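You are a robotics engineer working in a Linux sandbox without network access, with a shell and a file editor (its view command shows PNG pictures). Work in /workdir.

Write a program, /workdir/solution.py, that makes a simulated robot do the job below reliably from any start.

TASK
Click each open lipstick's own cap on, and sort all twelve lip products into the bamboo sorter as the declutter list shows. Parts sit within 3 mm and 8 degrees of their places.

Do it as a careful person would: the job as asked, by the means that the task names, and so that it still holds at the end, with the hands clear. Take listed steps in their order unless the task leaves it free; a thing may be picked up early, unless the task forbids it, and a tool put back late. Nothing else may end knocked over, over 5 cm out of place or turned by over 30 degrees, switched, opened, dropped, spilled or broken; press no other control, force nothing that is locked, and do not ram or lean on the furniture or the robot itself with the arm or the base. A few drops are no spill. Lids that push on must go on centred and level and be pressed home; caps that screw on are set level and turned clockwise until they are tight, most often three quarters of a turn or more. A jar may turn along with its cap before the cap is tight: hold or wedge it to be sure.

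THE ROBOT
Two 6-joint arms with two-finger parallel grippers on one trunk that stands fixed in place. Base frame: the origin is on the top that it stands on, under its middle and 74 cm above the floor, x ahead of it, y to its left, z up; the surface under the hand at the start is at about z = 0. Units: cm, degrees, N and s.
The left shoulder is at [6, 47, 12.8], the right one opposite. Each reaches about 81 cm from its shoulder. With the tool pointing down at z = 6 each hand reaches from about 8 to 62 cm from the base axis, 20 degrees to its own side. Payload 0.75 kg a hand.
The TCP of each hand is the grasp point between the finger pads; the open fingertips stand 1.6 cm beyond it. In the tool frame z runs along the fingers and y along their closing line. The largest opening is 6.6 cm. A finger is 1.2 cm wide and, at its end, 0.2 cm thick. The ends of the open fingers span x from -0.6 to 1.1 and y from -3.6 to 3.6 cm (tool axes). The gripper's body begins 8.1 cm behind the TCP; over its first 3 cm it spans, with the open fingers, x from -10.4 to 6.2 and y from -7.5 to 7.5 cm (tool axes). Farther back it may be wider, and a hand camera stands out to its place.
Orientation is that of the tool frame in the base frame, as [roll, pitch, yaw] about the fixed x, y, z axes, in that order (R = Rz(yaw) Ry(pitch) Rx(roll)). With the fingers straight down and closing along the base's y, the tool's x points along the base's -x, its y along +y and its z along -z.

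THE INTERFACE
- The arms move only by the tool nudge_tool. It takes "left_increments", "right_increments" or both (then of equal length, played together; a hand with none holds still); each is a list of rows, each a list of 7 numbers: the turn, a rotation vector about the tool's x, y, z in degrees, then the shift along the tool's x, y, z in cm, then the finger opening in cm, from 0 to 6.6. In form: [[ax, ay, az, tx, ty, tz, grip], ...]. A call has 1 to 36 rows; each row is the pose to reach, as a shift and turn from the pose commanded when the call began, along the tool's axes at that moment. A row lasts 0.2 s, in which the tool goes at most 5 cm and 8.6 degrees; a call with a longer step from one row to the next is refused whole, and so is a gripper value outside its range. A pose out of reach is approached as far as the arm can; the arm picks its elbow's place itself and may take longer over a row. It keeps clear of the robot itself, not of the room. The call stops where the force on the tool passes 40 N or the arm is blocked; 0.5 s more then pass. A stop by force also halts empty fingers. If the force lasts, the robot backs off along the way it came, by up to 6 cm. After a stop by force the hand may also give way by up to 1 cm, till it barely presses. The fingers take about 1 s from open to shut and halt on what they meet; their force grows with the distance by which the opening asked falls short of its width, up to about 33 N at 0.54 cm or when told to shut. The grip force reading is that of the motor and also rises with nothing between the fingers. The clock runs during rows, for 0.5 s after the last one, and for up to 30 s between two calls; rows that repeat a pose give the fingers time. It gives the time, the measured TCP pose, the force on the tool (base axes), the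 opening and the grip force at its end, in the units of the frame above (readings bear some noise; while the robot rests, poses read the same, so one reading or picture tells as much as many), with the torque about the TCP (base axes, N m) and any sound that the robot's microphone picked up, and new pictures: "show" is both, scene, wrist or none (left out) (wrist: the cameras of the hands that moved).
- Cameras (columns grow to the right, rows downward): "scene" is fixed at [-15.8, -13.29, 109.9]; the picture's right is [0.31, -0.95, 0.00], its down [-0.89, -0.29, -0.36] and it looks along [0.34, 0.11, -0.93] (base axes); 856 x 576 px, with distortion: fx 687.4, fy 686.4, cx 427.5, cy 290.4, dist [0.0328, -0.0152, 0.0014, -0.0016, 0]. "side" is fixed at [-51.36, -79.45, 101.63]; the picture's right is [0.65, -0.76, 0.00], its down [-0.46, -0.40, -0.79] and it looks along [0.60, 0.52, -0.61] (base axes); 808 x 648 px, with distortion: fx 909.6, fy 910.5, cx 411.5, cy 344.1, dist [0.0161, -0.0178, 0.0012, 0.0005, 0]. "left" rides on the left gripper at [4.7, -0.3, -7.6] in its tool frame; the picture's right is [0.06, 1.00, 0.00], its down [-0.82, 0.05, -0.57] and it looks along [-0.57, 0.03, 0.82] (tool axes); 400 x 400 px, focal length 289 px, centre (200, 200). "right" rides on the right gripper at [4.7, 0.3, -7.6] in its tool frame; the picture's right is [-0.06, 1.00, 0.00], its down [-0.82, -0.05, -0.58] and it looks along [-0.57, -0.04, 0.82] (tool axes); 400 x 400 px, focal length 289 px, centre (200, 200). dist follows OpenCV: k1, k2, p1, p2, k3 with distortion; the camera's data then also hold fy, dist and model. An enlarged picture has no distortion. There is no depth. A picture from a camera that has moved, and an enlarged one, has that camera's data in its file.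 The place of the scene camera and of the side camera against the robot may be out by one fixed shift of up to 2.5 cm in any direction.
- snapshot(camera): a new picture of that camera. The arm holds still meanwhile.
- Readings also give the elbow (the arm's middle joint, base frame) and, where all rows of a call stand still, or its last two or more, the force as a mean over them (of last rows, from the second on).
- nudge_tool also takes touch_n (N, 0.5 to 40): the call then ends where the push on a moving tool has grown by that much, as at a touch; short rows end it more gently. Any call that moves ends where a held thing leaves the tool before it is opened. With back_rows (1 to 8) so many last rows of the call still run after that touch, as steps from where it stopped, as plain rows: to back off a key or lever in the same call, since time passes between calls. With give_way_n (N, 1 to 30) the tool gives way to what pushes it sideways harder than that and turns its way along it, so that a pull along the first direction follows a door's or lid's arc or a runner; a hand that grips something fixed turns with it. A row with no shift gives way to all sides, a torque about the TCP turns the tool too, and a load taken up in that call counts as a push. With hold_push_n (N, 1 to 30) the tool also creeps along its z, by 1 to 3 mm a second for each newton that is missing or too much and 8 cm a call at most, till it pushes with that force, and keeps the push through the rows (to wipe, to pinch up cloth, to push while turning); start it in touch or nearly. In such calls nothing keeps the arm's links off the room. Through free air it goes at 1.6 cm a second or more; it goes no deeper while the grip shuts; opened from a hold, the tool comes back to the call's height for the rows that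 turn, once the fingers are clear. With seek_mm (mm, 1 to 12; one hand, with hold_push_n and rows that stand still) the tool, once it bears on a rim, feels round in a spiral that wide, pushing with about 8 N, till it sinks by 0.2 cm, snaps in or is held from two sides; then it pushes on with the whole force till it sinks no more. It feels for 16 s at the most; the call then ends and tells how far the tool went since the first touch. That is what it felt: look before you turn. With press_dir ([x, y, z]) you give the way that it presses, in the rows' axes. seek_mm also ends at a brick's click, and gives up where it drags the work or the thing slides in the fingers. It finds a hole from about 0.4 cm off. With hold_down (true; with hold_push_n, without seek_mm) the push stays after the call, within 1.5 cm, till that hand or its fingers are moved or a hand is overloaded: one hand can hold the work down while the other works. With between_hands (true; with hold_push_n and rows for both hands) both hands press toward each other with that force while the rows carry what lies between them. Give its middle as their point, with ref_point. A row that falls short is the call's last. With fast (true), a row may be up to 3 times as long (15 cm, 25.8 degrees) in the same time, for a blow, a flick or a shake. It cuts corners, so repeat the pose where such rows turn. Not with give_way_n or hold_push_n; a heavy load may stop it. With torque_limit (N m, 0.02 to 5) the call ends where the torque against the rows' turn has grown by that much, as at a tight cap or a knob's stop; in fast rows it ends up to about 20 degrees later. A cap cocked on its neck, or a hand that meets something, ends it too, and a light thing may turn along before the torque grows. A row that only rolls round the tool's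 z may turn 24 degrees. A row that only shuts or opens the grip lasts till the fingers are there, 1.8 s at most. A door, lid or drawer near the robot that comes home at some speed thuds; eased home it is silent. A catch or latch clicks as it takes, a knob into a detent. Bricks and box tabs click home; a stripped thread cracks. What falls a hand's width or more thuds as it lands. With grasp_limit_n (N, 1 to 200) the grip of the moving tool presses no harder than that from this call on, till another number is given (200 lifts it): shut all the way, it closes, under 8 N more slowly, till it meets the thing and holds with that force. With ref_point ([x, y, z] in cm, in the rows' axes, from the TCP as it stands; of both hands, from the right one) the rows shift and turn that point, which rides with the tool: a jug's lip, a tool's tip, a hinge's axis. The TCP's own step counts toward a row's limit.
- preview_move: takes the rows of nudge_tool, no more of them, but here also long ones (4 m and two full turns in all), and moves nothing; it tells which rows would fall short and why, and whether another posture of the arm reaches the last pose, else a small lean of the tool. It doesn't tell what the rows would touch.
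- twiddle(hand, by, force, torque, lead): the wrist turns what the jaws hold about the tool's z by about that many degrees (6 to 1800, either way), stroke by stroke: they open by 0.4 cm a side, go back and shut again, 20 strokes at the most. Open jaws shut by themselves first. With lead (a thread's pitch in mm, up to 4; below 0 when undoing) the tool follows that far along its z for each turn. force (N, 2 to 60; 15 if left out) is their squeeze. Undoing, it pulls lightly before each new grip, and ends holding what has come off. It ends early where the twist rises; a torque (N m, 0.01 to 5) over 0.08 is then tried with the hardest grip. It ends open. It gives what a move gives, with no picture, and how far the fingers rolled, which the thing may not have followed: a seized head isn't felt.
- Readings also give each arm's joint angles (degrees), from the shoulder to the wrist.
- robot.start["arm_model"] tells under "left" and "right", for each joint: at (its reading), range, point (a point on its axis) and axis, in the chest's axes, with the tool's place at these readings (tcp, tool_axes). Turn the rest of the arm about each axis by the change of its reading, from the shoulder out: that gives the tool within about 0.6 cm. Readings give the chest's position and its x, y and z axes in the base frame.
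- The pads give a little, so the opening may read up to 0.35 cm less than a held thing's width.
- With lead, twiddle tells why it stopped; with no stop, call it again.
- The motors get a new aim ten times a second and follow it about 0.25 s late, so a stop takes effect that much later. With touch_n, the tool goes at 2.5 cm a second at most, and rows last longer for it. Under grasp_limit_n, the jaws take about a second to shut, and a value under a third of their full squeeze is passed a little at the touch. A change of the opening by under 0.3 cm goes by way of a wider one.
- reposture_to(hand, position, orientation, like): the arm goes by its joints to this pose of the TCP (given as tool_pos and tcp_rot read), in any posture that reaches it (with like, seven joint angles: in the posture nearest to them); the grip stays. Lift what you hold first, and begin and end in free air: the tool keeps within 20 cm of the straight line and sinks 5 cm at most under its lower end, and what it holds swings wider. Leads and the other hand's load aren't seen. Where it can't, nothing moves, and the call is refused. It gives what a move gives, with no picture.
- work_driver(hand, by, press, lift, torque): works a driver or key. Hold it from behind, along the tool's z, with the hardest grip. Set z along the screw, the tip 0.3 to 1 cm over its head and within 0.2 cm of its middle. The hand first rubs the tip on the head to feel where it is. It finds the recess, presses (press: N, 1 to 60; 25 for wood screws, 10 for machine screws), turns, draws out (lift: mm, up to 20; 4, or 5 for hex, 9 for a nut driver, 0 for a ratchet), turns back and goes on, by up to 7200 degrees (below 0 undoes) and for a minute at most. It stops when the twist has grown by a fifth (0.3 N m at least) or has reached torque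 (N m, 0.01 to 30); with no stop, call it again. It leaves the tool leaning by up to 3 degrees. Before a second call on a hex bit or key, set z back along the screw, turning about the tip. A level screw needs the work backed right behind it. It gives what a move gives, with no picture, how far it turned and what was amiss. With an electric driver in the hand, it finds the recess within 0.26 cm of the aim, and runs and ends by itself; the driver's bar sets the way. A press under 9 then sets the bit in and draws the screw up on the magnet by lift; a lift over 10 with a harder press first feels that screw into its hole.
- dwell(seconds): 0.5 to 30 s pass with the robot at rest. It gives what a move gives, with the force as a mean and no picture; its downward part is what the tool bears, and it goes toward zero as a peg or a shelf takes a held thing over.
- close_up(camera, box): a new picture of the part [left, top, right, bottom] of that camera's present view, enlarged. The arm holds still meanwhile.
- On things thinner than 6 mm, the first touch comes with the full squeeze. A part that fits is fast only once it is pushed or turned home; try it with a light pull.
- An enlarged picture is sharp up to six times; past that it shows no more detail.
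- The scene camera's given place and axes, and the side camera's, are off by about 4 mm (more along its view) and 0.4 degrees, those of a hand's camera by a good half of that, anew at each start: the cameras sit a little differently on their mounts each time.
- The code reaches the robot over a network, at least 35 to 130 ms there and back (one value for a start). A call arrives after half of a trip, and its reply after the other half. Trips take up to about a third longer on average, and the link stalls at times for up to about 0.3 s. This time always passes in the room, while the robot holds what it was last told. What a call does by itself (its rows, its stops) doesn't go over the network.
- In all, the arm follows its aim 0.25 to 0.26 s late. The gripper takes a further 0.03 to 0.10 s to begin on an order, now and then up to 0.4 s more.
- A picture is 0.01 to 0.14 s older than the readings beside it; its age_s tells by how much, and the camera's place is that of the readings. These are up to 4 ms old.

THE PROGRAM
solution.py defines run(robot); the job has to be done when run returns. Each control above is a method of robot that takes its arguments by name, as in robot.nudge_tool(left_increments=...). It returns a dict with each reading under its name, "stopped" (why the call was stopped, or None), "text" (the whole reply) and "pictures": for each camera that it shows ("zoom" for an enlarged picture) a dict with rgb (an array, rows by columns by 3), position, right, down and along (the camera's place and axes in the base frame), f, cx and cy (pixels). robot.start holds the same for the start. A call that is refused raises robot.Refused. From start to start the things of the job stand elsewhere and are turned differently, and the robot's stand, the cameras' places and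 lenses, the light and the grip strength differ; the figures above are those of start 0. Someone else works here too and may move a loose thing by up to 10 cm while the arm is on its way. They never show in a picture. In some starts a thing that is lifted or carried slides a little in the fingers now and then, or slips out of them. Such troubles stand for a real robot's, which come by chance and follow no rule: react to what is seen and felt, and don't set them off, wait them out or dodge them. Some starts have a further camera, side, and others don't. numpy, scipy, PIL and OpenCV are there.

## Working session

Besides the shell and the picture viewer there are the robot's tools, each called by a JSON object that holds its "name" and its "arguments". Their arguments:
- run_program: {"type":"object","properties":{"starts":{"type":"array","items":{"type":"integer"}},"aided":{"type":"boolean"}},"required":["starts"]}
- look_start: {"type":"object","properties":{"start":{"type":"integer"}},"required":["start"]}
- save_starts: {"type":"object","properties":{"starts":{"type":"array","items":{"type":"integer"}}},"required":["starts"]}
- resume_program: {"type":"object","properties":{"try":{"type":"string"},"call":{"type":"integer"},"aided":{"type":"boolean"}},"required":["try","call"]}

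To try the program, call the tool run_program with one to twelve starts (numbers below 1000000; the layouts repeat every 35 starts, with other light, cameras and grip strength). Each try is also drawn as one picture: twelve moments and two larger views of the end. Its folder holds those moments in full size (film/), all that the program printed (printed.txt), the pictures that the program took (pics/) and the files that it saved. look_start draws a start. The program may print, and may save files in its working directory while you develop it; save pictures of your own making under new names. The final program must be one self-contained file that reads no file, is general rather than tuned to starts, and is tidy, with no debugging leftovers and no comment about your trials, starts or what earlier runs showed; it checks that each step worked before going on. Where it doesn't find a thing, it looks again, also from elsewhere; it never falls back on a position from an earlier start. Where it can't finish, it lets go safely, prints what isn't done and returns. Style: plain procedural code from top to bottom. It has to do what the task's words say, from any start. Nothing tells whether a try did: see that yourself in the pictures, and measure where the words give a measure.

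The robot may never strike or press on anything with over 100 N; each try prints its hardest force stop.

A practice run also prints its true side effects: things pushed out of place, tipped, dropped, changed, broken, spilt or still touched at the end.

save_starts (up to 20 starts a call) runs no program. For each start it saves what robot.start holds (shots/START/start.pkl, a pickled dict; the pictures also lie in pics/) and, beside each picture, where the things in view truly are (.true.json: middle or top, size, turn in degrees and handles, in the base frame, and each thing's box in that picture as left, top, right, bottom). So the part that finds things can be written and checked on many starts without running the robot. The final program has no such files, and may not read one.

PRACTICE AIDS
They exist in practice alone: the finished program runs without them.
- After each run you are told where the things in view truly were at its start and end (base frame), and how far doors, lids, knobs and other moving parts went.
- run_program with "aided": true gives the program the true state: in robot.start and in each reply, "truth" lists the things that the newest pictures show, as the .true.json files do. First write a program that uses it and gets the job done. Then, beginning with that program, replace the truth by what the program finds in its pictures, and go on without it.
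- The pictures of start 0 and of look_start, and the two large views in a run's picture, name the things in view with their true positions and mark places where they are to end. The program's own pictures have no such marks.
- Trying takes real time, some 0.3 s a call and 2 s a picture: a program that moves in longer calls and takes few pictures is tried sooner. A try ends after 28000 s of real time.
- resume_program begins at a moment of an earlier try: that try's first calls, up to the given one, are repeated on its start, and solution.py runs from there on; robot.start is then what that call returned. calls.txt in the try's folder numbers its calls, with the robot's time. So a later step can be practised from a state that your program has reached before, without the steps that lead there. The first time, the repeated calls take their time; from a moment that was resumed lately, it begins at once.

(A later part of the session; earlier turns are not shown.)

```bash
cd /workdir && cat src/40_fixtures.py src/45_shapes.py src/50_calibration.py
```

```text
# ---------------------------------------------------------------------------
# The sorter, the rack, the tray and the list
# ---------------------------------------------------------------------------

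SORTER_TOP, RACK_TOP, RACK_FLOOR, TRAY_RIM, TRAY_FLOOR = 3.0, 2.2, 0.7, 1.4, 0.4
FOOTPRINT = {'sorter': (8.2, 19.5), 'rack': (7.5, 9.0), 'tray': (8.9, 9.9)}  # half sizes
TABLE = np.array([[-2, -1.3], [39, 59]])  # its middle and half size, from the sorter
SECTION_NAMES = ('KEEP', 'MAYBE', 'GIVE AWAY')
PRODUCT_NAMES = {'slim': 'slim lipstick', 'wide': 'wide lipstick', 'pot': 'balm pot', 'gloss': 'gloss'}
SECTIONS = (12.8, 0.0, -12.8)  # along the sorter's y
HOLLOW_FLOOR = {'slim': 1.0, 'wide': 1.0, 'pot': 2.1, 'gloss': 2.2}
HOLLOWS = {'slim': (5.6, 3.0), 'wide': (5.6, -3.0), 'pot': (0.7, 0.0), 'gloss': (-3.8, 0.0)}
MOUTH = {'slim': 0.82, 'wide': 1.12, 'pot': 1.97}
RACK_HOLES = [((u, v), 'slim' if size == 's' else 'wide')
              for u, row in ((5.2, 'swsw'), (0, 'wssw'), (-5.2, 'swws'))
              for v, size in zip((6.9, 2.3, -2.3, -6.9), row)]
SHEET = pose(ry(-60 * DEG), [0, 0, 0])  # x up the sheet, y to its left, from the middle of its foot
COLUMNS = (13.7, 0.0, -13.7)
ICONS = {'slim': (20.8, 4.05, (0.7, 0.25)), 'wide': (15.3, 4.05, (0.6, 0.5)),  # a coloured patch: up, left, half size
         'pot': (9.45, 4.05, (0.3, 1.0)), 'gloss': (3.65, 4.9, (0.25, 0.7))}


def sorter_outline(step):
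    parts = [rectangle([0, 0, SORTER_TOP], 8.2, 19.5, 2 * step)]
    for middle in SECTIONS:
        for kind, radius in MOUTH.items():
            u, v = HOLLOWS[kind]
            parts.append(circle([u, middle + v, SORTER_TOP], radius, int(10 * radius / step)))
        parts.append(rectangle([HOLLOWS['gloss'][0], middle, SORTER_TOP], 1.0, 4.8, step))
        parts.append(rectangle([-6.68, middle, SORTER_TOP], 1.09, 5.92, step))
    for v in (6.5, 6.3, -6.3, -6.5):
        parts.append(segment([8, v, SORTER_TOP], [-8, v, SORTER_TOP], step))
    return np.vstack(parts)


def rack_outline(step):
    holes = [circle([u, v, RACK_TOP], MOUTH[kind], int(10 * MOUTH[kind] / step)) for (u, v), kind in RACK_HOLES]
    return np.vstack(holes + [rectangle([0, 0, RACK_TOP], 7.5, 9.0, step)])


def tray_outline(step):
    return rectangle([0, 0, TRAY_RIM], 8.9, 9.9, step / 2)


def list_outline(step):
    parts = [rectangle([14.85, 0, 0], 14.85, 21, step)]
    for middle in COLUMNS:
        parts += [rectangle([13.3, middle, 0], 12.6, 6.5, step),
                  segment([22.7, middle - 6.5, 0], [22.7, middle + 6.5, 0], step),
                  rectangle([19.7, middle + 4.05, 0], 2.35, 0.55, step / 2),
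                  rectangle([14.3, middle + 4.05, 0], 2.1, 0.87, step / 2),
                  rectangle([9.4, middle + 4.05, 0], 0.72, 1.55, step / 2),
                  rectangle([3.65, middle + 4.05, 0], 0.6, 2.2, step / 2)]
    return placed(SHEET, np.vstack(parts))


def base_plate_outline(eye):
    """The outer edges of the arms' octagonal base plates, as seen from the eye."""
    parts = []
    for side, angle in itertools.product(SIDES, range(-135, 136, 45)):
        out, along = rz(angle * DEG)[:, 0], rz(angle * DEG)[:, 1]
        middle = SHOULDER[side] * [1, 1, 0] + 10.2 * out
        middle[2] = 0 if (eye - middle) @ out > 0 else 0.85
        parts.append(segment(middle - 3.8 * along, middle + 3.8 * along, 0.4))
    return np.vstack(parts)


FIXTURES = {  # outline, and the stretch of x, y and yaw in which to search
    'sorter': (sorter_outline, (18, 48), (-14, 18), (-30, 30)),
    'rack': (rack_outline, (20, 50), (20, 52), (-180, 180)),
    'tray': (tray_outline, (18, 52), (-46, -14), (-90, 90)),
    'list': (list_outline, (34, 62), (-18, 16), (-24, 24)),
}


def search_fixture(view, name):
    """The fixture's pose on the table, and the share of its outline that the picture bears out."""
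    outline, xs, ys, yaws = FIXTURES[name]
    grid = np.stack(np.meshgrid(np.arange(*xs, 0.5), np.arange(*ys, 0.5), 0), -1).reshape(-1, 1, 3)
    middle = grid.mean((0, 1))
    scale = pixels_per_cm(view, middle)
    field, coarse, found = edge_field(view, 0.25 * scale), outline(2.0), []
    camera = view['pose'][:3, :3]
    local_grid = (grid @ camera).astype(np.float32)
    for yaw in np.arange(*yaws, 3.0 if name == 'rack' else 2.0):
        turned = placed(flat(0, 0, yaw), coarse)
        normals = drawn(view, placed(pose(np.eye(3), middle), turned))[1].astype(np.float32)
        local = local_grid + ((turned[:, :3] - view['pose'][:3, 3]) @ camera).astype(np.float32)
        pixels = np.stack([local[..., i] / local[..., 2] * float(view['f']) + float(view['centre'][i])
                           for i in (0, 1)], -1)
        scores = edge_support(field, pixels, normals).mean(1)
        found.append((scores.max(), *grid[scores.argmax(), 0, :2], yaw))
    fits = [fit_fixture(view, name, flat(*start[1:]), 0.6 * scale) for start in sorted(found)[-4:]]
    return max(fits, key=lambda fit: fit[1])


def fit_fixture(view, name, start, reach):
    outline = FIXTURES[name][0](0.5)

    def moved(x):
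        return start @ flat(*x)

    x, share, count, _ = fit_edges(view, lambda x: drawn(view, placed(moved(x), outline)), [2, 2, 5],
                                   np.geomspace(max(reach, 2.5), 2.5, 5))
    return moved(x), share * min(1, count / (0.5 * len(outline)))


def fit_camera(view, outline, spread, reach):
    """The camera's pose from a known outline, with the share on edges, count and information."""
    def draw(x):
        return drawn(dict(view, pose=view['pose'] @ twist(x)), outline)

    x, share, count, information = fit_edges(view, draw, spread, np.geomspace(reach, 2, 6))
    return view['pose'] @ twist(x), share, count, information


# ---------------------------------------------------------------------------
# The shapes of the things
# ---------------------------------------------------------------------------

# Round things from the foot up: height, radius, and whether the stretch above has the thing's colour.
PROFILES = {
    'open slim': [(0, 0.695, 1), (4.22, 0.695, 0), (4.4, 0.695, 0), (4.4, 0.52, 0),
                  (7.38, 0.52, 0), (7.38, 0.47, 1), (8.03, 0.27, 1)],
    'open wide': [(0, 0.985, 1), (3.17, 0.985, 0), (3.35, 0.985, 0), (3.35, 0.765, 0),
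                  (6.0, 0.765, 0), (6.0, 0.72, 1), (6.55, 0.45, 1)],
    'slim cap': [(0, 0.695, 1), (4.13, 0.695, 1)],
    'wide cap': [(0, 0.99, 1), (3.72, 0.99, 1)],
    'slim': [(0, 0.695, 1), (4.25, 0.695, 0), (4.55, 0.695, 1), (8.7, 0.695, 1)],
    'wide': [(0, 0.985, 1), (3.25, 0.985, 0), (3.55, 0.99, 1), (7.3, 0.99, 1)],
    'pot': [(0, 1.785, 0), (1.15, 1.785, 1), (2.15, 1.785, 1)],
}
GLOSS = np.array([4.56, 0.82, 0.82])  # half of its size; it lies along x, cap first
HEIGHT = {'open slim': 8.3, 'open wide': 6.8, 'slim cap': 4.2, 'wide cap': 3.8,
          'slim': 8.8, 'wide': 7.4, 'pot': 2.4, 'gloss': 1.7}
CAP_SEAT = {'open slim': 4.58, 'open wide': 3.6}


def radius(shape):
    return GLOSS[1] if shape == 'gloss' else PROFILES[shape][0][1]


def middle(shape, T):
    return carry(T, UP * HEIGHT[shape] / 2)


def bounds(shape, T, margin=0.0):
    """The corners of a box round the thing."""
    half = np.array([GLOSS[0] if shape == 'gloss' else radius(shape), radius(shape), HEIGHT[shape] / 2])
    return carry(T, CORNERS * (half + margin) + UP * half[2])


def overshoot(*excesses):
    """The signed distance from a box or cylinder, given how far points exceed each of its limits."""
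    outside = np.sqrt(sum(np.maximum(excess, 0) ** 2 for excess in excesses))
    return outside + np.minimum(functools.reduce(np.maximum, excesses), 0)


def box_distance(points, half):
    return overshoot(*(np.abs(points[..., i]) - half[i] for i in range(3)))


def distance(shape, points):
    """From points in the thing's frame to its surface; below zero inside."""
    if shape == 'gloss':
        return box_distance(points - UP * GLOSS[2], GLOSS)
    heights, radii, _ = zip(*PROFILES[shape])
    x, y, z = np.moveaxis(points, -1, 0)
    return overshoot(np.sqrt(x * x + y * y) - np.interp(z, heights, radii), np.abs(z - heights[-1] / 2) - heights[-1] / 2)


def round_edges(profile, eye, step):
    parts = [circle([0, 0, z], r, int(6.3 * r / step) + 4) for z, r, _ in profile]
    for (z0, r0, _), (z1, r1, _) in zip(profile, profile[1:]):
        cosine = (r0 + (r1 - r0) / max(z1 - z0, 1e-6) * (eye[2] - z0)) / norm(eye[:2])
        if z1 - z0 > 0.3 and abs(cosine) < 0.98:
            for sign in (1, -1):
                out = rz(azimuth(eye) * DEG + sign * np.arccos(cosine))[:, 0]
                parts.append(segment(r0 * out + z0 * UP, r1 * out + z1 * UP, step))
    return np.vstack(parts)


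def gloss_edges(step):
    corners = CORNERS * GLOSS + UP * GLOSS[2]
    joint = corners[4:] * [0, 1, 1] + [1.25, 0, 0]
    return np.vstack([segment(a, b, step if a[0] == b[0] else 2 * step) for group in (corners, joint)
                      for a, b in itertools.combinations(group, 2) if (a != b).sum() == 1])


def outline_of(shape, T, eye, step):
    """The edges of a thing at T that the eye sees, less those that are sunk in a hollow."""
    local_eye = carry(inv(T), eye)
    edges = gloss_edges(step) if shape == 'gloss' else round_edges(PROFILES[shape], local_eye, step)
    rays = edges[:, None, :3] + unit(local_eye - edges[:, None, :3]) * np.geomspace(0.08, 10, 24)[:, None]
    edges = edges[distance(shape, rays).min(1) > -0.012]
    if shape == 'gloss':  # the liquid shows through its clear body
        edges = np.vstack([edges, rectangle([-1.62, 0, 1.48], 2.65, 0.67, 1.5 * step)])
    edges = placed(T, edges)
    return edges[edges[:, 2] > ground(T[:3, 3]) - 0.3] if sunk(T) else edges


def patches_of(shape, T, eye):
    """Points that the eye should see in the thing's colour, and points on or round it that it should not."""
    centre, local_eye = UP * HEIGHT[shape] / 2, carry(inv(T), eye)
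    size = norm(bounds(shape, np.eye(4))[0] - centre) + 0.6
    across = np.linalg.svd((centre - local_eye)[None])[2][1:]
    steps = np.arange(-size, size, 0.33)
    plane = centre + np.stack(np.meshgrid(steps, steps), -1).reshape(-1, 2) @ across
    plane = plane[distance(shape, plane[:, None] + unit(plane - local_eye)[:, None] * steps[::3, None]).min(1) < 0.8]
    rays = plane[:, None] + unit(plane - local_eye)[:, None] * np.arange(-size, size, 0.2)[:, None]
    gaps = distance(shape, rays)
    least, each = gaps.min(1), np.arange(len(rays))
    points = rays[each, np.where(least < 0, (gaps < 0).argmax(1), gaps.argmin(1))]
    profile = PROFILES.get(shape, [(0, 0, 1)])
    stretch = np.maximum(np.searchsorted([ring[0] for ring in profile], points[:, 2]) - 1, 0)
    coloured = np.array([ring[2] for ring in profile], bool)[stretch]
    points = carry(T, points)
    shown = points[:, 2] > (ground(T[:3, 3]) if sunk(T) else -9)
    inside = shown & (least < -0.1)
    return points[inside & coloured], points[inside & ~coloured | shown & (least > 0.15) & (least < 0.5)]


def ground(points):
    """The height of the table, or of the fixture that stands there."""
    height = np.zeros(np.shape(points)[:-1])
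    for name, top in (('tray', TRAY_FLOOR), ('rack', RACK_TOP), ('sorter', SORTER_TOP)):
        over = (np.abs(carry(inv(W[name]), points)[..., :2]) < FOOTPRINT[name]).all(-1)
        height = np.where(over, top, height)
    return height


def sunk(T):
    return upright(T) and T[2, 3] < ground(T[:3, 3]) - 0.45


def upright(T):
    return T[2, 2] > 0.8


# ---------------------------------------------------------------------------
# Cameras and their calibration
# ---------------------------------------------------------------------------

CALIBRATION_SPREAD = np.array([1.5, 1.5, 1.5, 2.5, 2.5, 1.5,  # joint offsets
                               0.01, 0.7, 0.7, 0.5, 0.7, 0.01,  # bending
                               0.25, 0.25, 0.25, 0.2, 0.2, 0.2,  # the camera on its mount
                               0.15, 0.15, 0.03])  # the shoulder against the table


def camera_on_tool(side, calibration=None):
    return W['mount'][side] @ twist((W['calibration'][side] if calibration is None else calibration)[12:18])


def hand_view(side, around=None):
    """A picture from the hand's camera, enlarged to the given points if there are any."""
    if around is None:
        picture = call('snapshot', camera=side)['pictures'][side]
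    else:
        pixels = project({'pose': tool(side) @ camera_on_tool(side), **W['lens'][side]}, np.asarray(around)).clip(0, 400)
        size = np.clip(np.ptp(pixels, axis=0).max(), 67, 400)
        corner = np.clip((pixels.min(0) + pixels.max(0) - size) / 2, 0, 400 - size)
        picture = call('close_up', camera=side, box=[int(v) for v in (*corner, *(corner + size))])['pictures']['zoom']
    W['read'][side] = given_pose(picture) @ inv(W['mount'][side])
    view = make_view(picture['rgb'], tool(side) @ camera_on_tool(side), picture['f'], picture['cx'], picture['cy'])
    view.update(camera=side, read=W['read'][side], tool=tool(side))
    if around is not None:
        view['scale'] = pixels_per_cm(view, np.mean(around, 0))
    for sign, (near, far) in itertools.product((1, -1), ((1.65, -1), (-1, -4.5))):
        finger = np.vstack([finger_section(z, W['width'][side]) for z in (near, far)]) * [1, sign, 1]
        hide(view, carry(view['tool'], finger))
    return view


def hide(view, points):
    """Marks the part of the picture that a body with these corners covers."""
    paint(view['hidden'].view(np.uint8), project(view, points), 1)


def room_view(camera, around=None, detail=18):
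    """A picture from a fixed camera. Round given points it is pieced together at detail pixels per cm."""
    camera_pose = W['room_pose'][camera]
    lens = {'pose': camera_pose, **W['lens'][camera]}
    size = lens['size']
    if around is None:
        picture = call('close_up', camera=camera, box=[0, 0, *size.tolist()])['pictures']['zoom']
        return dict(make_view(picture['rgb'], camera_pose, picture['f'], picture['cx'], picture['cy']), camera=camera)
    pixels = np.clip(project(lens, np.asarray(around, float)), 0, size)
    low, high = pixels.min(0), pixels.max(0)
    zoom = np.clip(detail / pixels_per_cm(lens, np.mean(around, 0)), 1, 6)
    counts = np.maximum(1, np.ceil((high - low) * zoom / size - 0.15)).astype(int)
    cell = (high - low) / counts
    f, centre = lens['f'] * zoom, (lens['centre'] - low) * zoom
    rgb = np.zeros((*np.ceil((high - low) * zoom).astype(int)[::-1], 3), np.uint8)
    covered = np.zeros(rgb.shape[:2], bool)
    for index in itertools.product(*map(range, counts)):
        box = np.clip([low + cell * index - 5, low + cell * (np.array(index) + 1) + 5], 0, size)
        picture = call('close_up', camera=camera, box=box.round().astype(int).ravel().tolist())['pictures']['zoom']
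        k = f / picture['f']
        affine = np.c_[k * np.eye(2), centre - 0.5 - k * (np.array([picture['cx'], picture['cy']]) - 0.5)]
        inside = cv2.warpAffine(np.full(picture['rgb'].shape[:2], 255, np.uint8), affine, rgb.shape[1::-1]) == 255
        rgb[inside] = cv2.warpAffine(picture['rgb'], affine, rgb.shape[1::-1], flags=cv2.INTER_CUBIC,
                                     borderMode=cv2.BORDER_REPLICATE)[inside]
        covered |= inside
    return dict(make_view(rgb, camera_pose, f, *centre), camera=camera, hidden=~covered)


def place_room_camera(view, sorter):
    """Fits a fixed camera to the base plates and the sorter together; returns the poses of camera and sorter."""
    plates, outline = base_plate_outline(view['pose'][:3, 3]), sorter_outline(0.5)
    scale = pixels_per_cm(view, sorter[:3, 3])
    steps = np.arange(-3.5, 3.6, 0.25)
    shifts = np.stack(np.meshgrid(steps, steps, 0), -1).reshape(-1, 1, 3)
    support = edge_support(edge_field(view, 0.2 * scale), project(view, plates[:, :3] - shifts), drawn(view, plates)[1])
    shift = shifts[support.mean(1).argmax(), 0]
    camera, sorter = shifted(view['pose'], shift), shifted(sorter, shift)

    def draw(x):
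        return drawn(dict(view, pose=camera @ twist(x[:6])), np.vstack([plates, placed(sorter @ flat(*x[6:]), outline)]))

    x = fit_edges(view, draw, [0.4] * 3 + [2] * 6, np.geomspace(max(0.9 * scale, 3), 2, 8))[0]
    return camera @ twist(x[:6]), sorter @ flat(*x[6:])


def find_hand_camera(view, outline, span):
    """Searches turns of the camera of up to span degrees for the outline, then fits its pose."""
    field, sparse = edge_field(view, 2.5), outline[::3]
    angles = np.arange(-span, span + 0.1, 0.7)
    turns = Rotation.from_rotvec([[a, b, 0] for a in angles for b in angles], degrees=True).as_matrix()
    found = []
    for roll, nearer in itertools.product(np.linspace(-span, span, 7) * 0.6, np.linspace(-span, span, 3) / 8):
        camera = view['pose'] @ twist([0, 0, roll, 0, 0, nearer])
        pixels, normals = drawn(dict(view, pose=camera), sparse)
        near = (np.abs(pixels - 200) < 260).all(1)
        local = carry(inv(camera), sparse[near, :3]) @ turns
        pixels = view['f'] * local[..., :2] / local[..., 2:] + view['centre']
        scores = edge_support(field, pixels, normals[near]).sum(1)
        found.append((scores.max(), camera @ pose(turns[scores.argmax()], 0)))
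    starts = sorted(found, key=lambda item: item[0])[-2:]
    gradients(view)
    fits = [fit_camera(dict(view, pose=start), outline, [5, 5, 5, 3, 3, 3], 7) for _, start in starts]
    return max(fits, key=lambda fit: fit[1] * fit[2])


def finger_outline(opening):
    """The fingers' edges that stand out against the table, in the tool's frame."""
    tip, corner = np.array([-0.14, opening / 2, 1.6]), np.array([0.83, opening / 2, 1.6])
    edges = np.vstack([segment(tip, corner, 0.04), segment(tip, tip + [-1.31, 0.36, -3.6], 0.1),
                       segment(corner + [0, 0.2, 0], corner + [0.53, 1.33, -2.6], 0.1)])
    return np.vstack([edges, edges * [1, -1, 1, 1, -1, 1]])


def add_sighting(side, read, camera, information):
    """Notes where a hand's camera was found: in the room at these readings or, without any, on the tool."""
    noise = inv(information) + np.diag([0.15, 0.15, 0.1, 0.04, 0.04, 0.04]) ** 2
    W['sightings'][side].append((read, camera, np.linalg.cholesky(inv(noise)).T))

    def residuals(calibration):
        out = [calibration / CALIBRATION_SPREAD]
        for read, camera, weight in W['sightings'][side]:
            carrier = np.eye(4) if read is None else true_pose(side, read, calibration)
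            out.append(weight @ untwist(inv(camera) @ carrier @ camera_on_tool(side, calibration)))
        return np.concatenate(out)

    W['calibration'][side] = least_squares(residuals, W['calibration'][side], loss='soft_l1', f_scale=2.5, max_nfev=6).x


def sight_fingers(view):
    side, outline = view['camera'], finger_outline(W['width'][view['camera']])
    view = dict(view, pose=camera_on_tool(side), hidden=np.zeros_like(view['hidden']))
    view['pose'] = shifted(view['pose'], -slide_onto_edges(view, outline, 0.6))
    camera, share, _, information = fit_camera(view, outline, [0.4, 0.4, 0.4, 0.3, 0.3, 0.3], 8)
    if share > 0.5:
        add_sighting(side, None, camera, information / 4)


def sight_fixture(view, name, span):
    """Adds what a hand's picture shows of a fixture to the calibration. Tells whether it was found."""
    camera, share, count, information = find_hand_camera(view, placed(W[name], FIXTURES[name][0](0.4)), span)
    found = share > 0.55 and count > 120
    if found:
        add_sighting(view['camera'], view['read'], camera, information / (1 if name == 'sorter' else 4))
    return found
```

```bash
cd /workdir && cat src/55_finding.py src/80_job.py
```

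```text
# ---------------------------------------------------------------------------
# Finding the things
# ---------------------------------------------------------------------------

CLEAR, FAINT = 0.6, 0.3  # likeness


def read_list(view):
    """Makes the things from the list: each entry's icon gives the colour, its column the section."""
    W['paper'] = np.median(sample(view['rgb'], project(view, carry(W['list'] @ SHEET, [
        [up, column + 5.8, 0] for up in range(5, 22) for column in COLUMNS]))), 0)
    spread = np.stack(np.meshgrid(*[np.linspace(-1, 1, 5)] * 2, 0), -1).reshape(-1, 3)
    for (section, column), (kind, (up, left, half)) in itertools.product(enumerate(COLUMNS), ICONS.items()):
        points = carry(W['list'] @ SHEET, spread * [*half, 0] + [up, column + left, 0])
        colour = np.median(sample(view['rgb'], project(view, points)), 0)
        name = f'the {SECTION_NAMES[section]} {PRODUCT_NAMES[kind]}'
        thing = {'name': name, 'shape': kind, 'kind': kind, 'section': section, 'colour': colour, 'pose': None,
                 'refuted': [], 'tried': [], 'setbacks': 0, 'fumbles': 0, 'cleared': False}
        W['things'].append(thing)
        if kind in ('slim', 'wide'):
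            cap = dict(thing, name=name + "'s cap", shape=kind + ' cap', refuted=[], tried=[])
            thing.update(shape='open ' + kind, cap=cap)
            W['things'].append(cap)


def table_colour(view):
    """The bare table's colour in the picture, or None if too little of it shows."""
    height, width = view['hidden'].shape
    pixels = np.stack(np.meshgrid(np.linspace(3, width - 4, 50), np.linspace(3, height - 4, 50)), -1).reshape(-1, 2)
    low, high = at_height(view, pixels, 0), at_height(view, pixels, SORTER_TOP)
    bare = on_table(low) & (ground(low) + ground(high) == 0) & ~behind_list(view['pose'][:3, 3], low)
    colours = sample(view['rgb'], pixels[bare & in_sight(view, pixels) & (sight_line(view, pixels)[:, 2] < 0)])
    colours = colours[colours.max(1) > 60]
    return np.median(colours, 0) if len(colours) > 300 else None


def on_table(points):
    return (np.abs(carry(inv(W['table']), points)[..., :2] - TABLE[0]) < TABLE[1]).all(-1)


def note_colour_cast(view):
    colour = table_colour(view)
    if colour is not None:
        W['table_colours'].setdefault(view['camera'], []).append(colour)


def tone(rgb):
    """Hue, as a complex number that is zero for the list's paper, and brightness."""
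    rgb = np.asarray(rgb, np.float32) * (150 / W['paper']).astype(np.float32) + 10
    total = rgb.sum(-1)
    return rgb @ np.exp(2j * np.pi * np.arange(3) / 3).astype(np.complex64) / total, total


def colour_gap(hues, light, colour):
    """How far pixels are from a colour, which glare may make both brighter and paler."""
    hue, own_light = tone(colour)
    relative = hues * np.conj(hue) / abs(hue)
    palest = abs(hue) * np.clip(0.85 * own_light / light, 0.3, 1)
    darker = np.maximum(0.55 - light / own_light, 0)
    return np.sqrt(relative.imag ** 2 + 0.3 * (relative.real - np.clip(relative.real, palest, abs(hue))) ** 2 + 0.5 * darker ** 2)


def prepare_search(view):
    """Adds the layers in which things are searched for: tones, the gap to plain backgrounds, and edges."""
    colours = W['table_colours']
    reference, usual = colours['scene'][0], np.median(colours.get(view['camera'], colours['scene']), 0)
    present = table_colour(view)
    gain = reference / usual * (1 if present is None else np.clip(usual.sum() / present.sum(), 0.6, 1.6))
    shrink = max(1.5 / view['scale'], 0.04)
    small = cv2.resize(view['rgb'], None, fx=shrink, fy=shrink, interpolation=cv2.INTER_AREA)
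    backdrop = cv2.resize(cv2.medianBlur(small, 11), view['rgb'].shape[1::-1])
    hues, light = tone(cv2.GaussianBlur(view['rgb'], (0, 0), 1.0) * gain.astype(np.float32))
    backdrops = (0, tone(reference)[0]) + (() if view['camera'] in SIDES else (tone(backdrop * gain)[0],))
    plain = np.min([abs(hues - hue) for hue in backdrops], 0)
    view['tones'] = np.dstack([hues.real, hues.imag, light, plain]).astype(np.float32)
    view['field'] = edge_field(view, max(1, 0.09 * view['scale']))


def colour_match(view, thing, points):
    """From 0 to 1: how much better the thing's colour explains these points than the alternatives do."""
    real, imaginary, light, plain = np.moveaxis(sample(view['tones'], project(view, points)), -1, 0)
    gaps = {other['section']: colour_gap(real + 1j * imaginary, light + 1, other['colour'])
            for other in W['things'] if other['kind'] == thing['kind'] and 'cap' not in other['shape']}
    gap = gaps.pop(thing['section'])
    lead = np.min([plain, *gaps.values()], 0) - gap
    return np.exp(-(gap / 0.15) ** 2) * (0.5 + 0.5 * np.tanh(lead / 0.025))


def behind_list(eye, points):
    sheet = inv(W['list'] @ SHEET)
    eye, points = carry(sheet, eye), carry(sheet, points)
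    crossing = eye + (points - eye) * eye[2] / (eye[2] - points[..., 2:] + 1e-9)
    return (points[..., 2] * eye[2] < 0) & (np.abs(crossing[..., :2] - [14.85, 0]) < [15.5, 21.2]).all(-1)


def likeness(view, thing, T, shifts=np.zeros((1, 3))):
    """From 0 to 1: how much the picture looks like the thing, by colour and edges, for each shift of its pose."""
    def mean_in_sight(values, points):
        seen = in_sight(view, project(view, points))
        return (values * seen).sum(1) / np.maximum(seen.sum(1), 0.35 * seen.shape[1] + 1)

    eye = view['pose'][:3, 3]
    edges = outline_of(thing['shape'], T, eye, 0.3)
    coloured, other = (mean_in_sight(colour_match(view, thing, points + shifts[:, None]), points + shifts[:, None])
                       for points in patches_of(thing['shape'], T, eye))
    points = edges[:, :3] + shifts[:, None]
    support = edge_support(view['field'], project(view, points), drawn(view, edges)[1])
    outlined = mean_in_sight(0.6 * np.tanh(support / 0.2) + 0.4 * np.minimum(support / 0.8, 1), points)
    return np.sqrt(coloured) * (1 - 0.6 * other) * outlined


def stances(shape, lying):
    """The ways in which a thing can rest on the origin, with its coloured part over it."""
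    if shape == 'gloss':
        return [] if lying else [flat(0, 0, yaw) for yaw in range(0, 360, 6)]
    if not lying or shape == 'pot':
        return [] if lying else [np.eye(4)]
    level = pose(ry(90 * DEG), [-1.8 if 'open' in shape else -HEIGHT[shape] / 2, 0, radius(shape)])
    return [flat(0, 0, yaw) @ level for yaw in range(0, 360 if 'open' in shape else 180, 9)]


def seats(shape):
    """The poses in which a thing can sit in the sorter's or the rack's hollows."""
    kind = shape.replace('open ', '').replace(' cap', '')
    return ([hollow(kind, section) for section in range(3)]
            + [W['rack'] @ flat(u, v, 0, RACK_FLOOR) for (u, v), size in RACK_HOLES if size == kind])


def hollow(kind, section):
    u, v = HOLLOWS[kind]
    return W['sorter'] @ flat(u, v + SECTIONS[section], 90, HOLLOW_FLOOR[kind])


def plausibility(T):
    """How likely a loose thing is to be there: seldom lying, or on top of the sorter or the rack."""
    place = T[:3, 3]
    if sunk(T):
        return 1.0
    return (1.0 if upright(T) else 0.9) * (0.6 if ground(place) > TRAY_FLOOR else 1.0)


def sightings_of(view, thing, lying):
    """The likeliest poses of a thing in the picture, each as (likeness, pose)."""
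    shape, eye, turns = thing['shape'], view['pose'][:3, 3], stances(thing['shape'], lying)
    probes = view['spots'] + UP * (2 * radius(shape) if lying else HEIGHT[shape] - 0.2)
    busy = sample(view['busy'], project(view, probes))[:, 0] * ~behind_list(eye, probes)
    spots, probes, busy = (array[busy > 0.03] for array in (view['spots'], probes, busy))
    strength = colour_match(view, thing, probes)
    spots, probes, busy, strength = (array[strength > 0.25] for array in (spots, probes, busy, strength))
    if len(turns) == 1 and len(spots) and 'open' not in shape:
        rim = placed(pose(np.eye(3), 0.12 * UP), circle([0, 0, 0], radius(shape), 12))
        support = edge_support(view['field'], *drawn(view, rim + np.c_[probes, 0 * probes][:, None]))
        busy = np.tanh(support / 0.2).mean(1) / 5
    spots = spots[np.argsort(-strength * np.minimum(busy / 0.2, 1))[:2500 if len(turns) == 1 else 800]]
    cells = np.c_[spots[:, :2] // (0.15 * eye[2]), spots[:, 2]]
    found, firsts = [], np.sort(np.unique(cells, axis=0, return_index=True)[1])
    for cell in cells[firsts[:max(5, 60 // len(turns))]]:
        near = spots[(cells == cell).all(1)]
        for stance in turns:
            scores = likeness(view, thing, shifted(stance, near[0]), near - near[0])
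            found += [(scores[i], shifted(stance, near[i])) for i in np.argsort(-scores)[:20]]
    distinct = []
    for _, T in sorted(found, key=lambda item: -item[0])[:600]:
        if len(distinct) < 5 and all(norm(T[:3, 3] - other[:3, 3]) > 1.5 for other in distinct):
            distinct.append(T)
    poses = [fit_thing(view, shape, T, 0.25)[0] for T in distinct]
    if not lying:
        poses = [T for T in poses if all(norm(T[:2, 3] - seat[:2, 3]) > 1.2 for seat in seats(shape))] + seats(shape)
    return [(likeness(view, thing, T)[0] * plausibility(T), T) for T in poses]


def spine(shape, T):
    """Points along a thing's length."""
    if shape == 'gloss':
        return carry(T, np.outer(np.linspace(-3.8, 3.8, 9), [1, 0, 0]) + UP * GLOSS[2])
    return carry(T, np.outer(np.linspace(0.5, HEIGHT[shape] - 0.5, 9), UP))


def claimed(view, thing, T):
    """Whether the thing, at T, would be in the place of another one or in its part of the picture."""
    points = spine(thing['shape'], T)
    for other in W['things']:
        if other is not thing and other['pose'] is not None:
            local, eye = carry(inv(other['pose']), points), carry(inv(other['pose']), view['pose'][:3, 3])
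            gaps = distance(other['shape'], local[:, None] + unit(eye - local)[:, None] * np.arange(-9, 9.1, 0.5)[:, None])
            if gaps[:, 18].min() < 0.5 * radius(thing['shape']) or (gaps.min(1) < 0).mean() > 0.6:
                return True
    return False


def find_things(view, things):
    """Gives poses to those of the things that the picture shows, the clearest first."""
    prepare_search(view)
    view['busy'] = cv2.GaussianBlur(norm(view['field'], axis=2), (0, 0), 0.6 * view['scale'])
    spots = np.stack(np.meshgrid(np.arange(-8, 76, 0.25), np.arange(-66, 66, 0.25), 0), -1).reshape(-1, 3)
    spots[:, 2] = ground(spots)
    view['spots'] = spots[on_table(spots) & in_sight(view, project(view, spots + 2 * UP))]
    for stage, least in (((False,), CLEAR), ((False, True), FAINT)):
        for thing in W['things']:
            if thing['pose'] is not None:
                paint(view['busy'], project(view, bounds(thing['shape'], thing['pose'], -0.1)), 0)
        assign(view, [(score, T, thing) for thing in things if thing['pose'] is None for lying in stage
                      if stances(thing['shape'], lying) for score, T in sightings_of(view, thing, lying)], least)


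def assign(view, options, least):
    for score, T, thing in sorted(options, key=lambda option: -option[0]):
        refuted = any(norm(T[:3, 3] - place) < 1 for place in thing['refuted'])
        if score > least and thing['pose'] is None and not refuted and not claimed(view, thing, T):
            thing.update(pose=T, score=score)


def fit_shape(view, shape, T, frame, spread, reach):
    """Fits a pose to the picture's edges, by turns and shifts in a frame. Also gives the share of the outline on them."""
    scale = pixels_per_cm(view, middle(shape, T))
    outline = placed(inv(frame), outline_of(shape, T, view['pose'][:3, 3], max(0.06, 3 / scale)))
    x, share, count, _ = fit_edges(view, lambda x: drawn(view, placed(frame @ twist(x), outline)), spread,
                                   np.geomspace(max(reach * scale, 3), max(2, 0.035 * scale), 5))
    return frame @ twist(x) @ inv(frame) @ T, share * min(1, count / (0.3 * len(outline)))


def fit_thing(view, shape, T, reach):
    """Fits the pose of a thing that rests on something."""
    yaw = 0.01 if shape != 'gloss' and upright(T) else 4
    return fit_shape(view, shape, T, pose(np.eye(3), middle(shape, T)), [0.01, 0.01, yaw, reach, reach, 0.001], reach)


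# ---------------------------------------------------------------------------
# The job
# ---------------------------------------------------------------------------

def begin(robot):
    pictures = robot.start['pictures']
    W.update(robot=robot, read={}, width={}, things=[], clicks=0, table_colours={}, opening=dict.fromkeys(SIDES, OPEN),
             held=dict.fromkeys(SIDES), sightings={side: [] for side in SIDES},
             calibration={side: np.zeros(len(CALIBRATION_SPREAD)) for side in SIDES})
    remember(robot.start)
    W['aim'] = dict(W['read'])
    W['mount'] = {side: inv(W['read'][side]) @ given_pose(pictures[side]) for side in SIDES}
    W['room_pose'] = {camera: given_pose(pictures[camera]) for camera in ('scene', 'side') if camera in pictures}
    W['lens'] = {camera: {'f': picture['f'], 'centre': np.array([picture['cx'], picture['cy']]),
                          'size': np.array(picture['rgb'].shape[1::-1])} for camera, picture in pictures.items()}
    for side in SIDES:
        anchor(side)
        swing(side, [parked(side)])


def table_view(camera):
    return room_view(camera, [[x, y, z] for x in (-4, 66) for y in (-60, 60) for z in (0, 7)], 16)


def find_fixtures():
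    view = room_view('scene')
    view['pose'], W['sorter'] = place_room_camera(view, search_fixture(view, 'sorter')[0])
    W['room_pose']['scene'] = view['pose']
    for name in ('rack', 'tray', 'list'):
        W[name] = search_fixture(view, name)[0]
    view = table_view('scene')
    view['pose'], W['sorter'] = place_room_camera(view, W['sorter'])
    W['room_pose']['scene'], W['table'] = view['pose'], W['sorter']
    for name in ('rack', 'tray', 'list'):
        W[name] = fit_fixture(view, name, W[name], 6)[0]
    note_colour_cast(view)
    return view


def calibrate_arm(side):
    """Looks at the sorter from several postures, to learn where hand and camera truly are."""
    sign, found = 1 if side == 'left' else -1, 0
    W['opening'][side] = 4.0
    for u, v, z, heading, tilt in ((-3, 14, 18, 80, 5), (-6, 11, 15, 35, 0), (1, 10, 15, 125, -5),
                                   (-2, 17, 14, 85, 25), (-9, 13, 20, 10, 0), (-3, 6, 15, 75, 15)):
        T = tool_pose(carry(W['sorter'], [u, sign * v, z]), -sign * heading, tilt)
        if strain(side, T) == np.inf or crowding(side, T, 4.0, ()) > 0:
            continue
        travel(side, T)
        view = hand_view(side)
        if found < 2:
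            sight_fingers(view)
            view['pose'] = tool(side) @ camera_on_tool(side)
        found += sight_fixture(view, 'sorter', 4 if found else 11)
        note_colour_cast(dict(view, pose=tool(side) @ camera_on_tool(side)))
        trace('calibration', side, found, W['calibration'][side])
    if side == 'left':
        for heading, shift in ((10, (-4, 0, 17)), (-70, (-1, 4, 17))):
            T = tool_pose(W['rack'][:3, 3] + shift, heading, 0)
            if strain(side, T) < np.inf and crowding(side, T, 4.0, ()) == 0:
                travel(side, T)
                found += sight_fixture(hand_view(side), 'rack', 4)
                trace('calibration', side, found, W['calibration'][side])
    park(side)


def missing():
    return [thing for thing in W['things'] if not known(thing)]


def search_with_hands():
    """Looks for missing things with the hands' cameras, from above all parts of the table."""
    for side, (bearing, reach) in itertools.product(SIDES, ((10, 24), (45, 24), (85, 24), (85, 40), (50, 42), (15, 42))):
        bearing *= -1 if side == 'left' else 1
        T = tool_pose(tucked(side, bearing, reach, 21)[:3, 3], bearing, -12)
        if missing() and strain(side, T) < np.inf and crowding(side, T, OPEN, ()) < np.inf:
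            park(SIDES[side == 'left'])
            W['opening'][side] = 0 if W['held'][side] else OPEN
            travel(side, T)
            find_things(look_at(side), missing())
            trace('found', side, bearing, reach)


def survey():
    """Checks that everything is where it is thought to be, and finds what is not."""
    for side in SIDES:
        park(side)
    view = table_view('scene')
    for name in FIXTURES:
        T, share = fit_fixture(view, name, W[name], 6)
        W[name] = T if share > 0.5 else max((T, share + 0.1), search_fixture(view, name), key=lambda fit: fit[1])[0]
        trace('fixture', name, share, W[name][:2, 3])
    prepare_search(view)
    nearby = np.array([[x, y, 0] for x in (-0.2, 0, 0.2) for y in (-0.2, 0, 0.2)])
    for thing in W['things']:
        if thing['pose'] is not None:
            thing['score'] = likeness(view, thing, thing['pose'], nearby).max()
            if thing['score'] < 0.8 * FAINT:
                thing['pose'] = None
    trace('checked', view)
    if missing():
        find_things(view, missing())
        trace('found', 'scene')
        search_with_hands()


def regroup():
    """After a setback: makes sure of what each hand holds."""
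    for side in SIDES:
        anchor(side)
        if W['held'][side] and not gripping(side):
            W['held'][side] = None
        if W['held'][side]:
            lift(side, max(0.5, TRAVEL_HEIGHT - carry(tool(side), loaded_hand(side))[:, 2].min()))
            try:
                sight_held(side)
            except Setback:
                put_away(side)
        else:
            set_opening(side, max(W['opening'][side], W['width'][side] + 0.6))


def set_up():
    view = find_fixtures()
    read_list(view)
    find_things(view, W['things'])
    trace('found', 'scene')
    for side in SIDES:
        calibrate_arm(side)
    search_with_hands()


def work():
    """Takes step after step, till a fresh look at the table shows nothing more that can be done."""
    upset = surveyed = False
    for _ in range(60):
        try:
            if upset:
                regroup()
                survey()
                upset, surveyed = False, True
            trace('step')
            place, lipstick, thing = choose_step()
            if thing:
                surveyed = False
                do_step(place, lipstick, thing)
            elif surveyed:
                return
            else:
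                upset = True
        except (Setback, W['robot'].Refused) as setback:
            print('Setback:', setback)
            trace('setback', setback)
            upset = True


def finish():
    """Lets go of anything still held, draws both hands back and tells what is not done."""
    for side in SIDES:
        try:
            if W['held'][side]:
                put_away(side)
            park(side)
        except (Setback, W['robot'].Refused) as setback:
            print(f'The {side} hand is not clear:', setback)
    undone = [thing for thing in W['things'] if 'cap' not in thing['shape'] and not is_sorted(thing)]
    for thing in undone:
        print('Not done:', thing['name'], 'is not', 'sorted' if thing['shape'] == thing['kind'] else 'capped and not sorted')
    if W['things'] and not undone:
        print('All six caps are on and all twelve products are in the sorter.')


def run(robot):
    begin(robot)
    set_up()
    work()
    finish()
```

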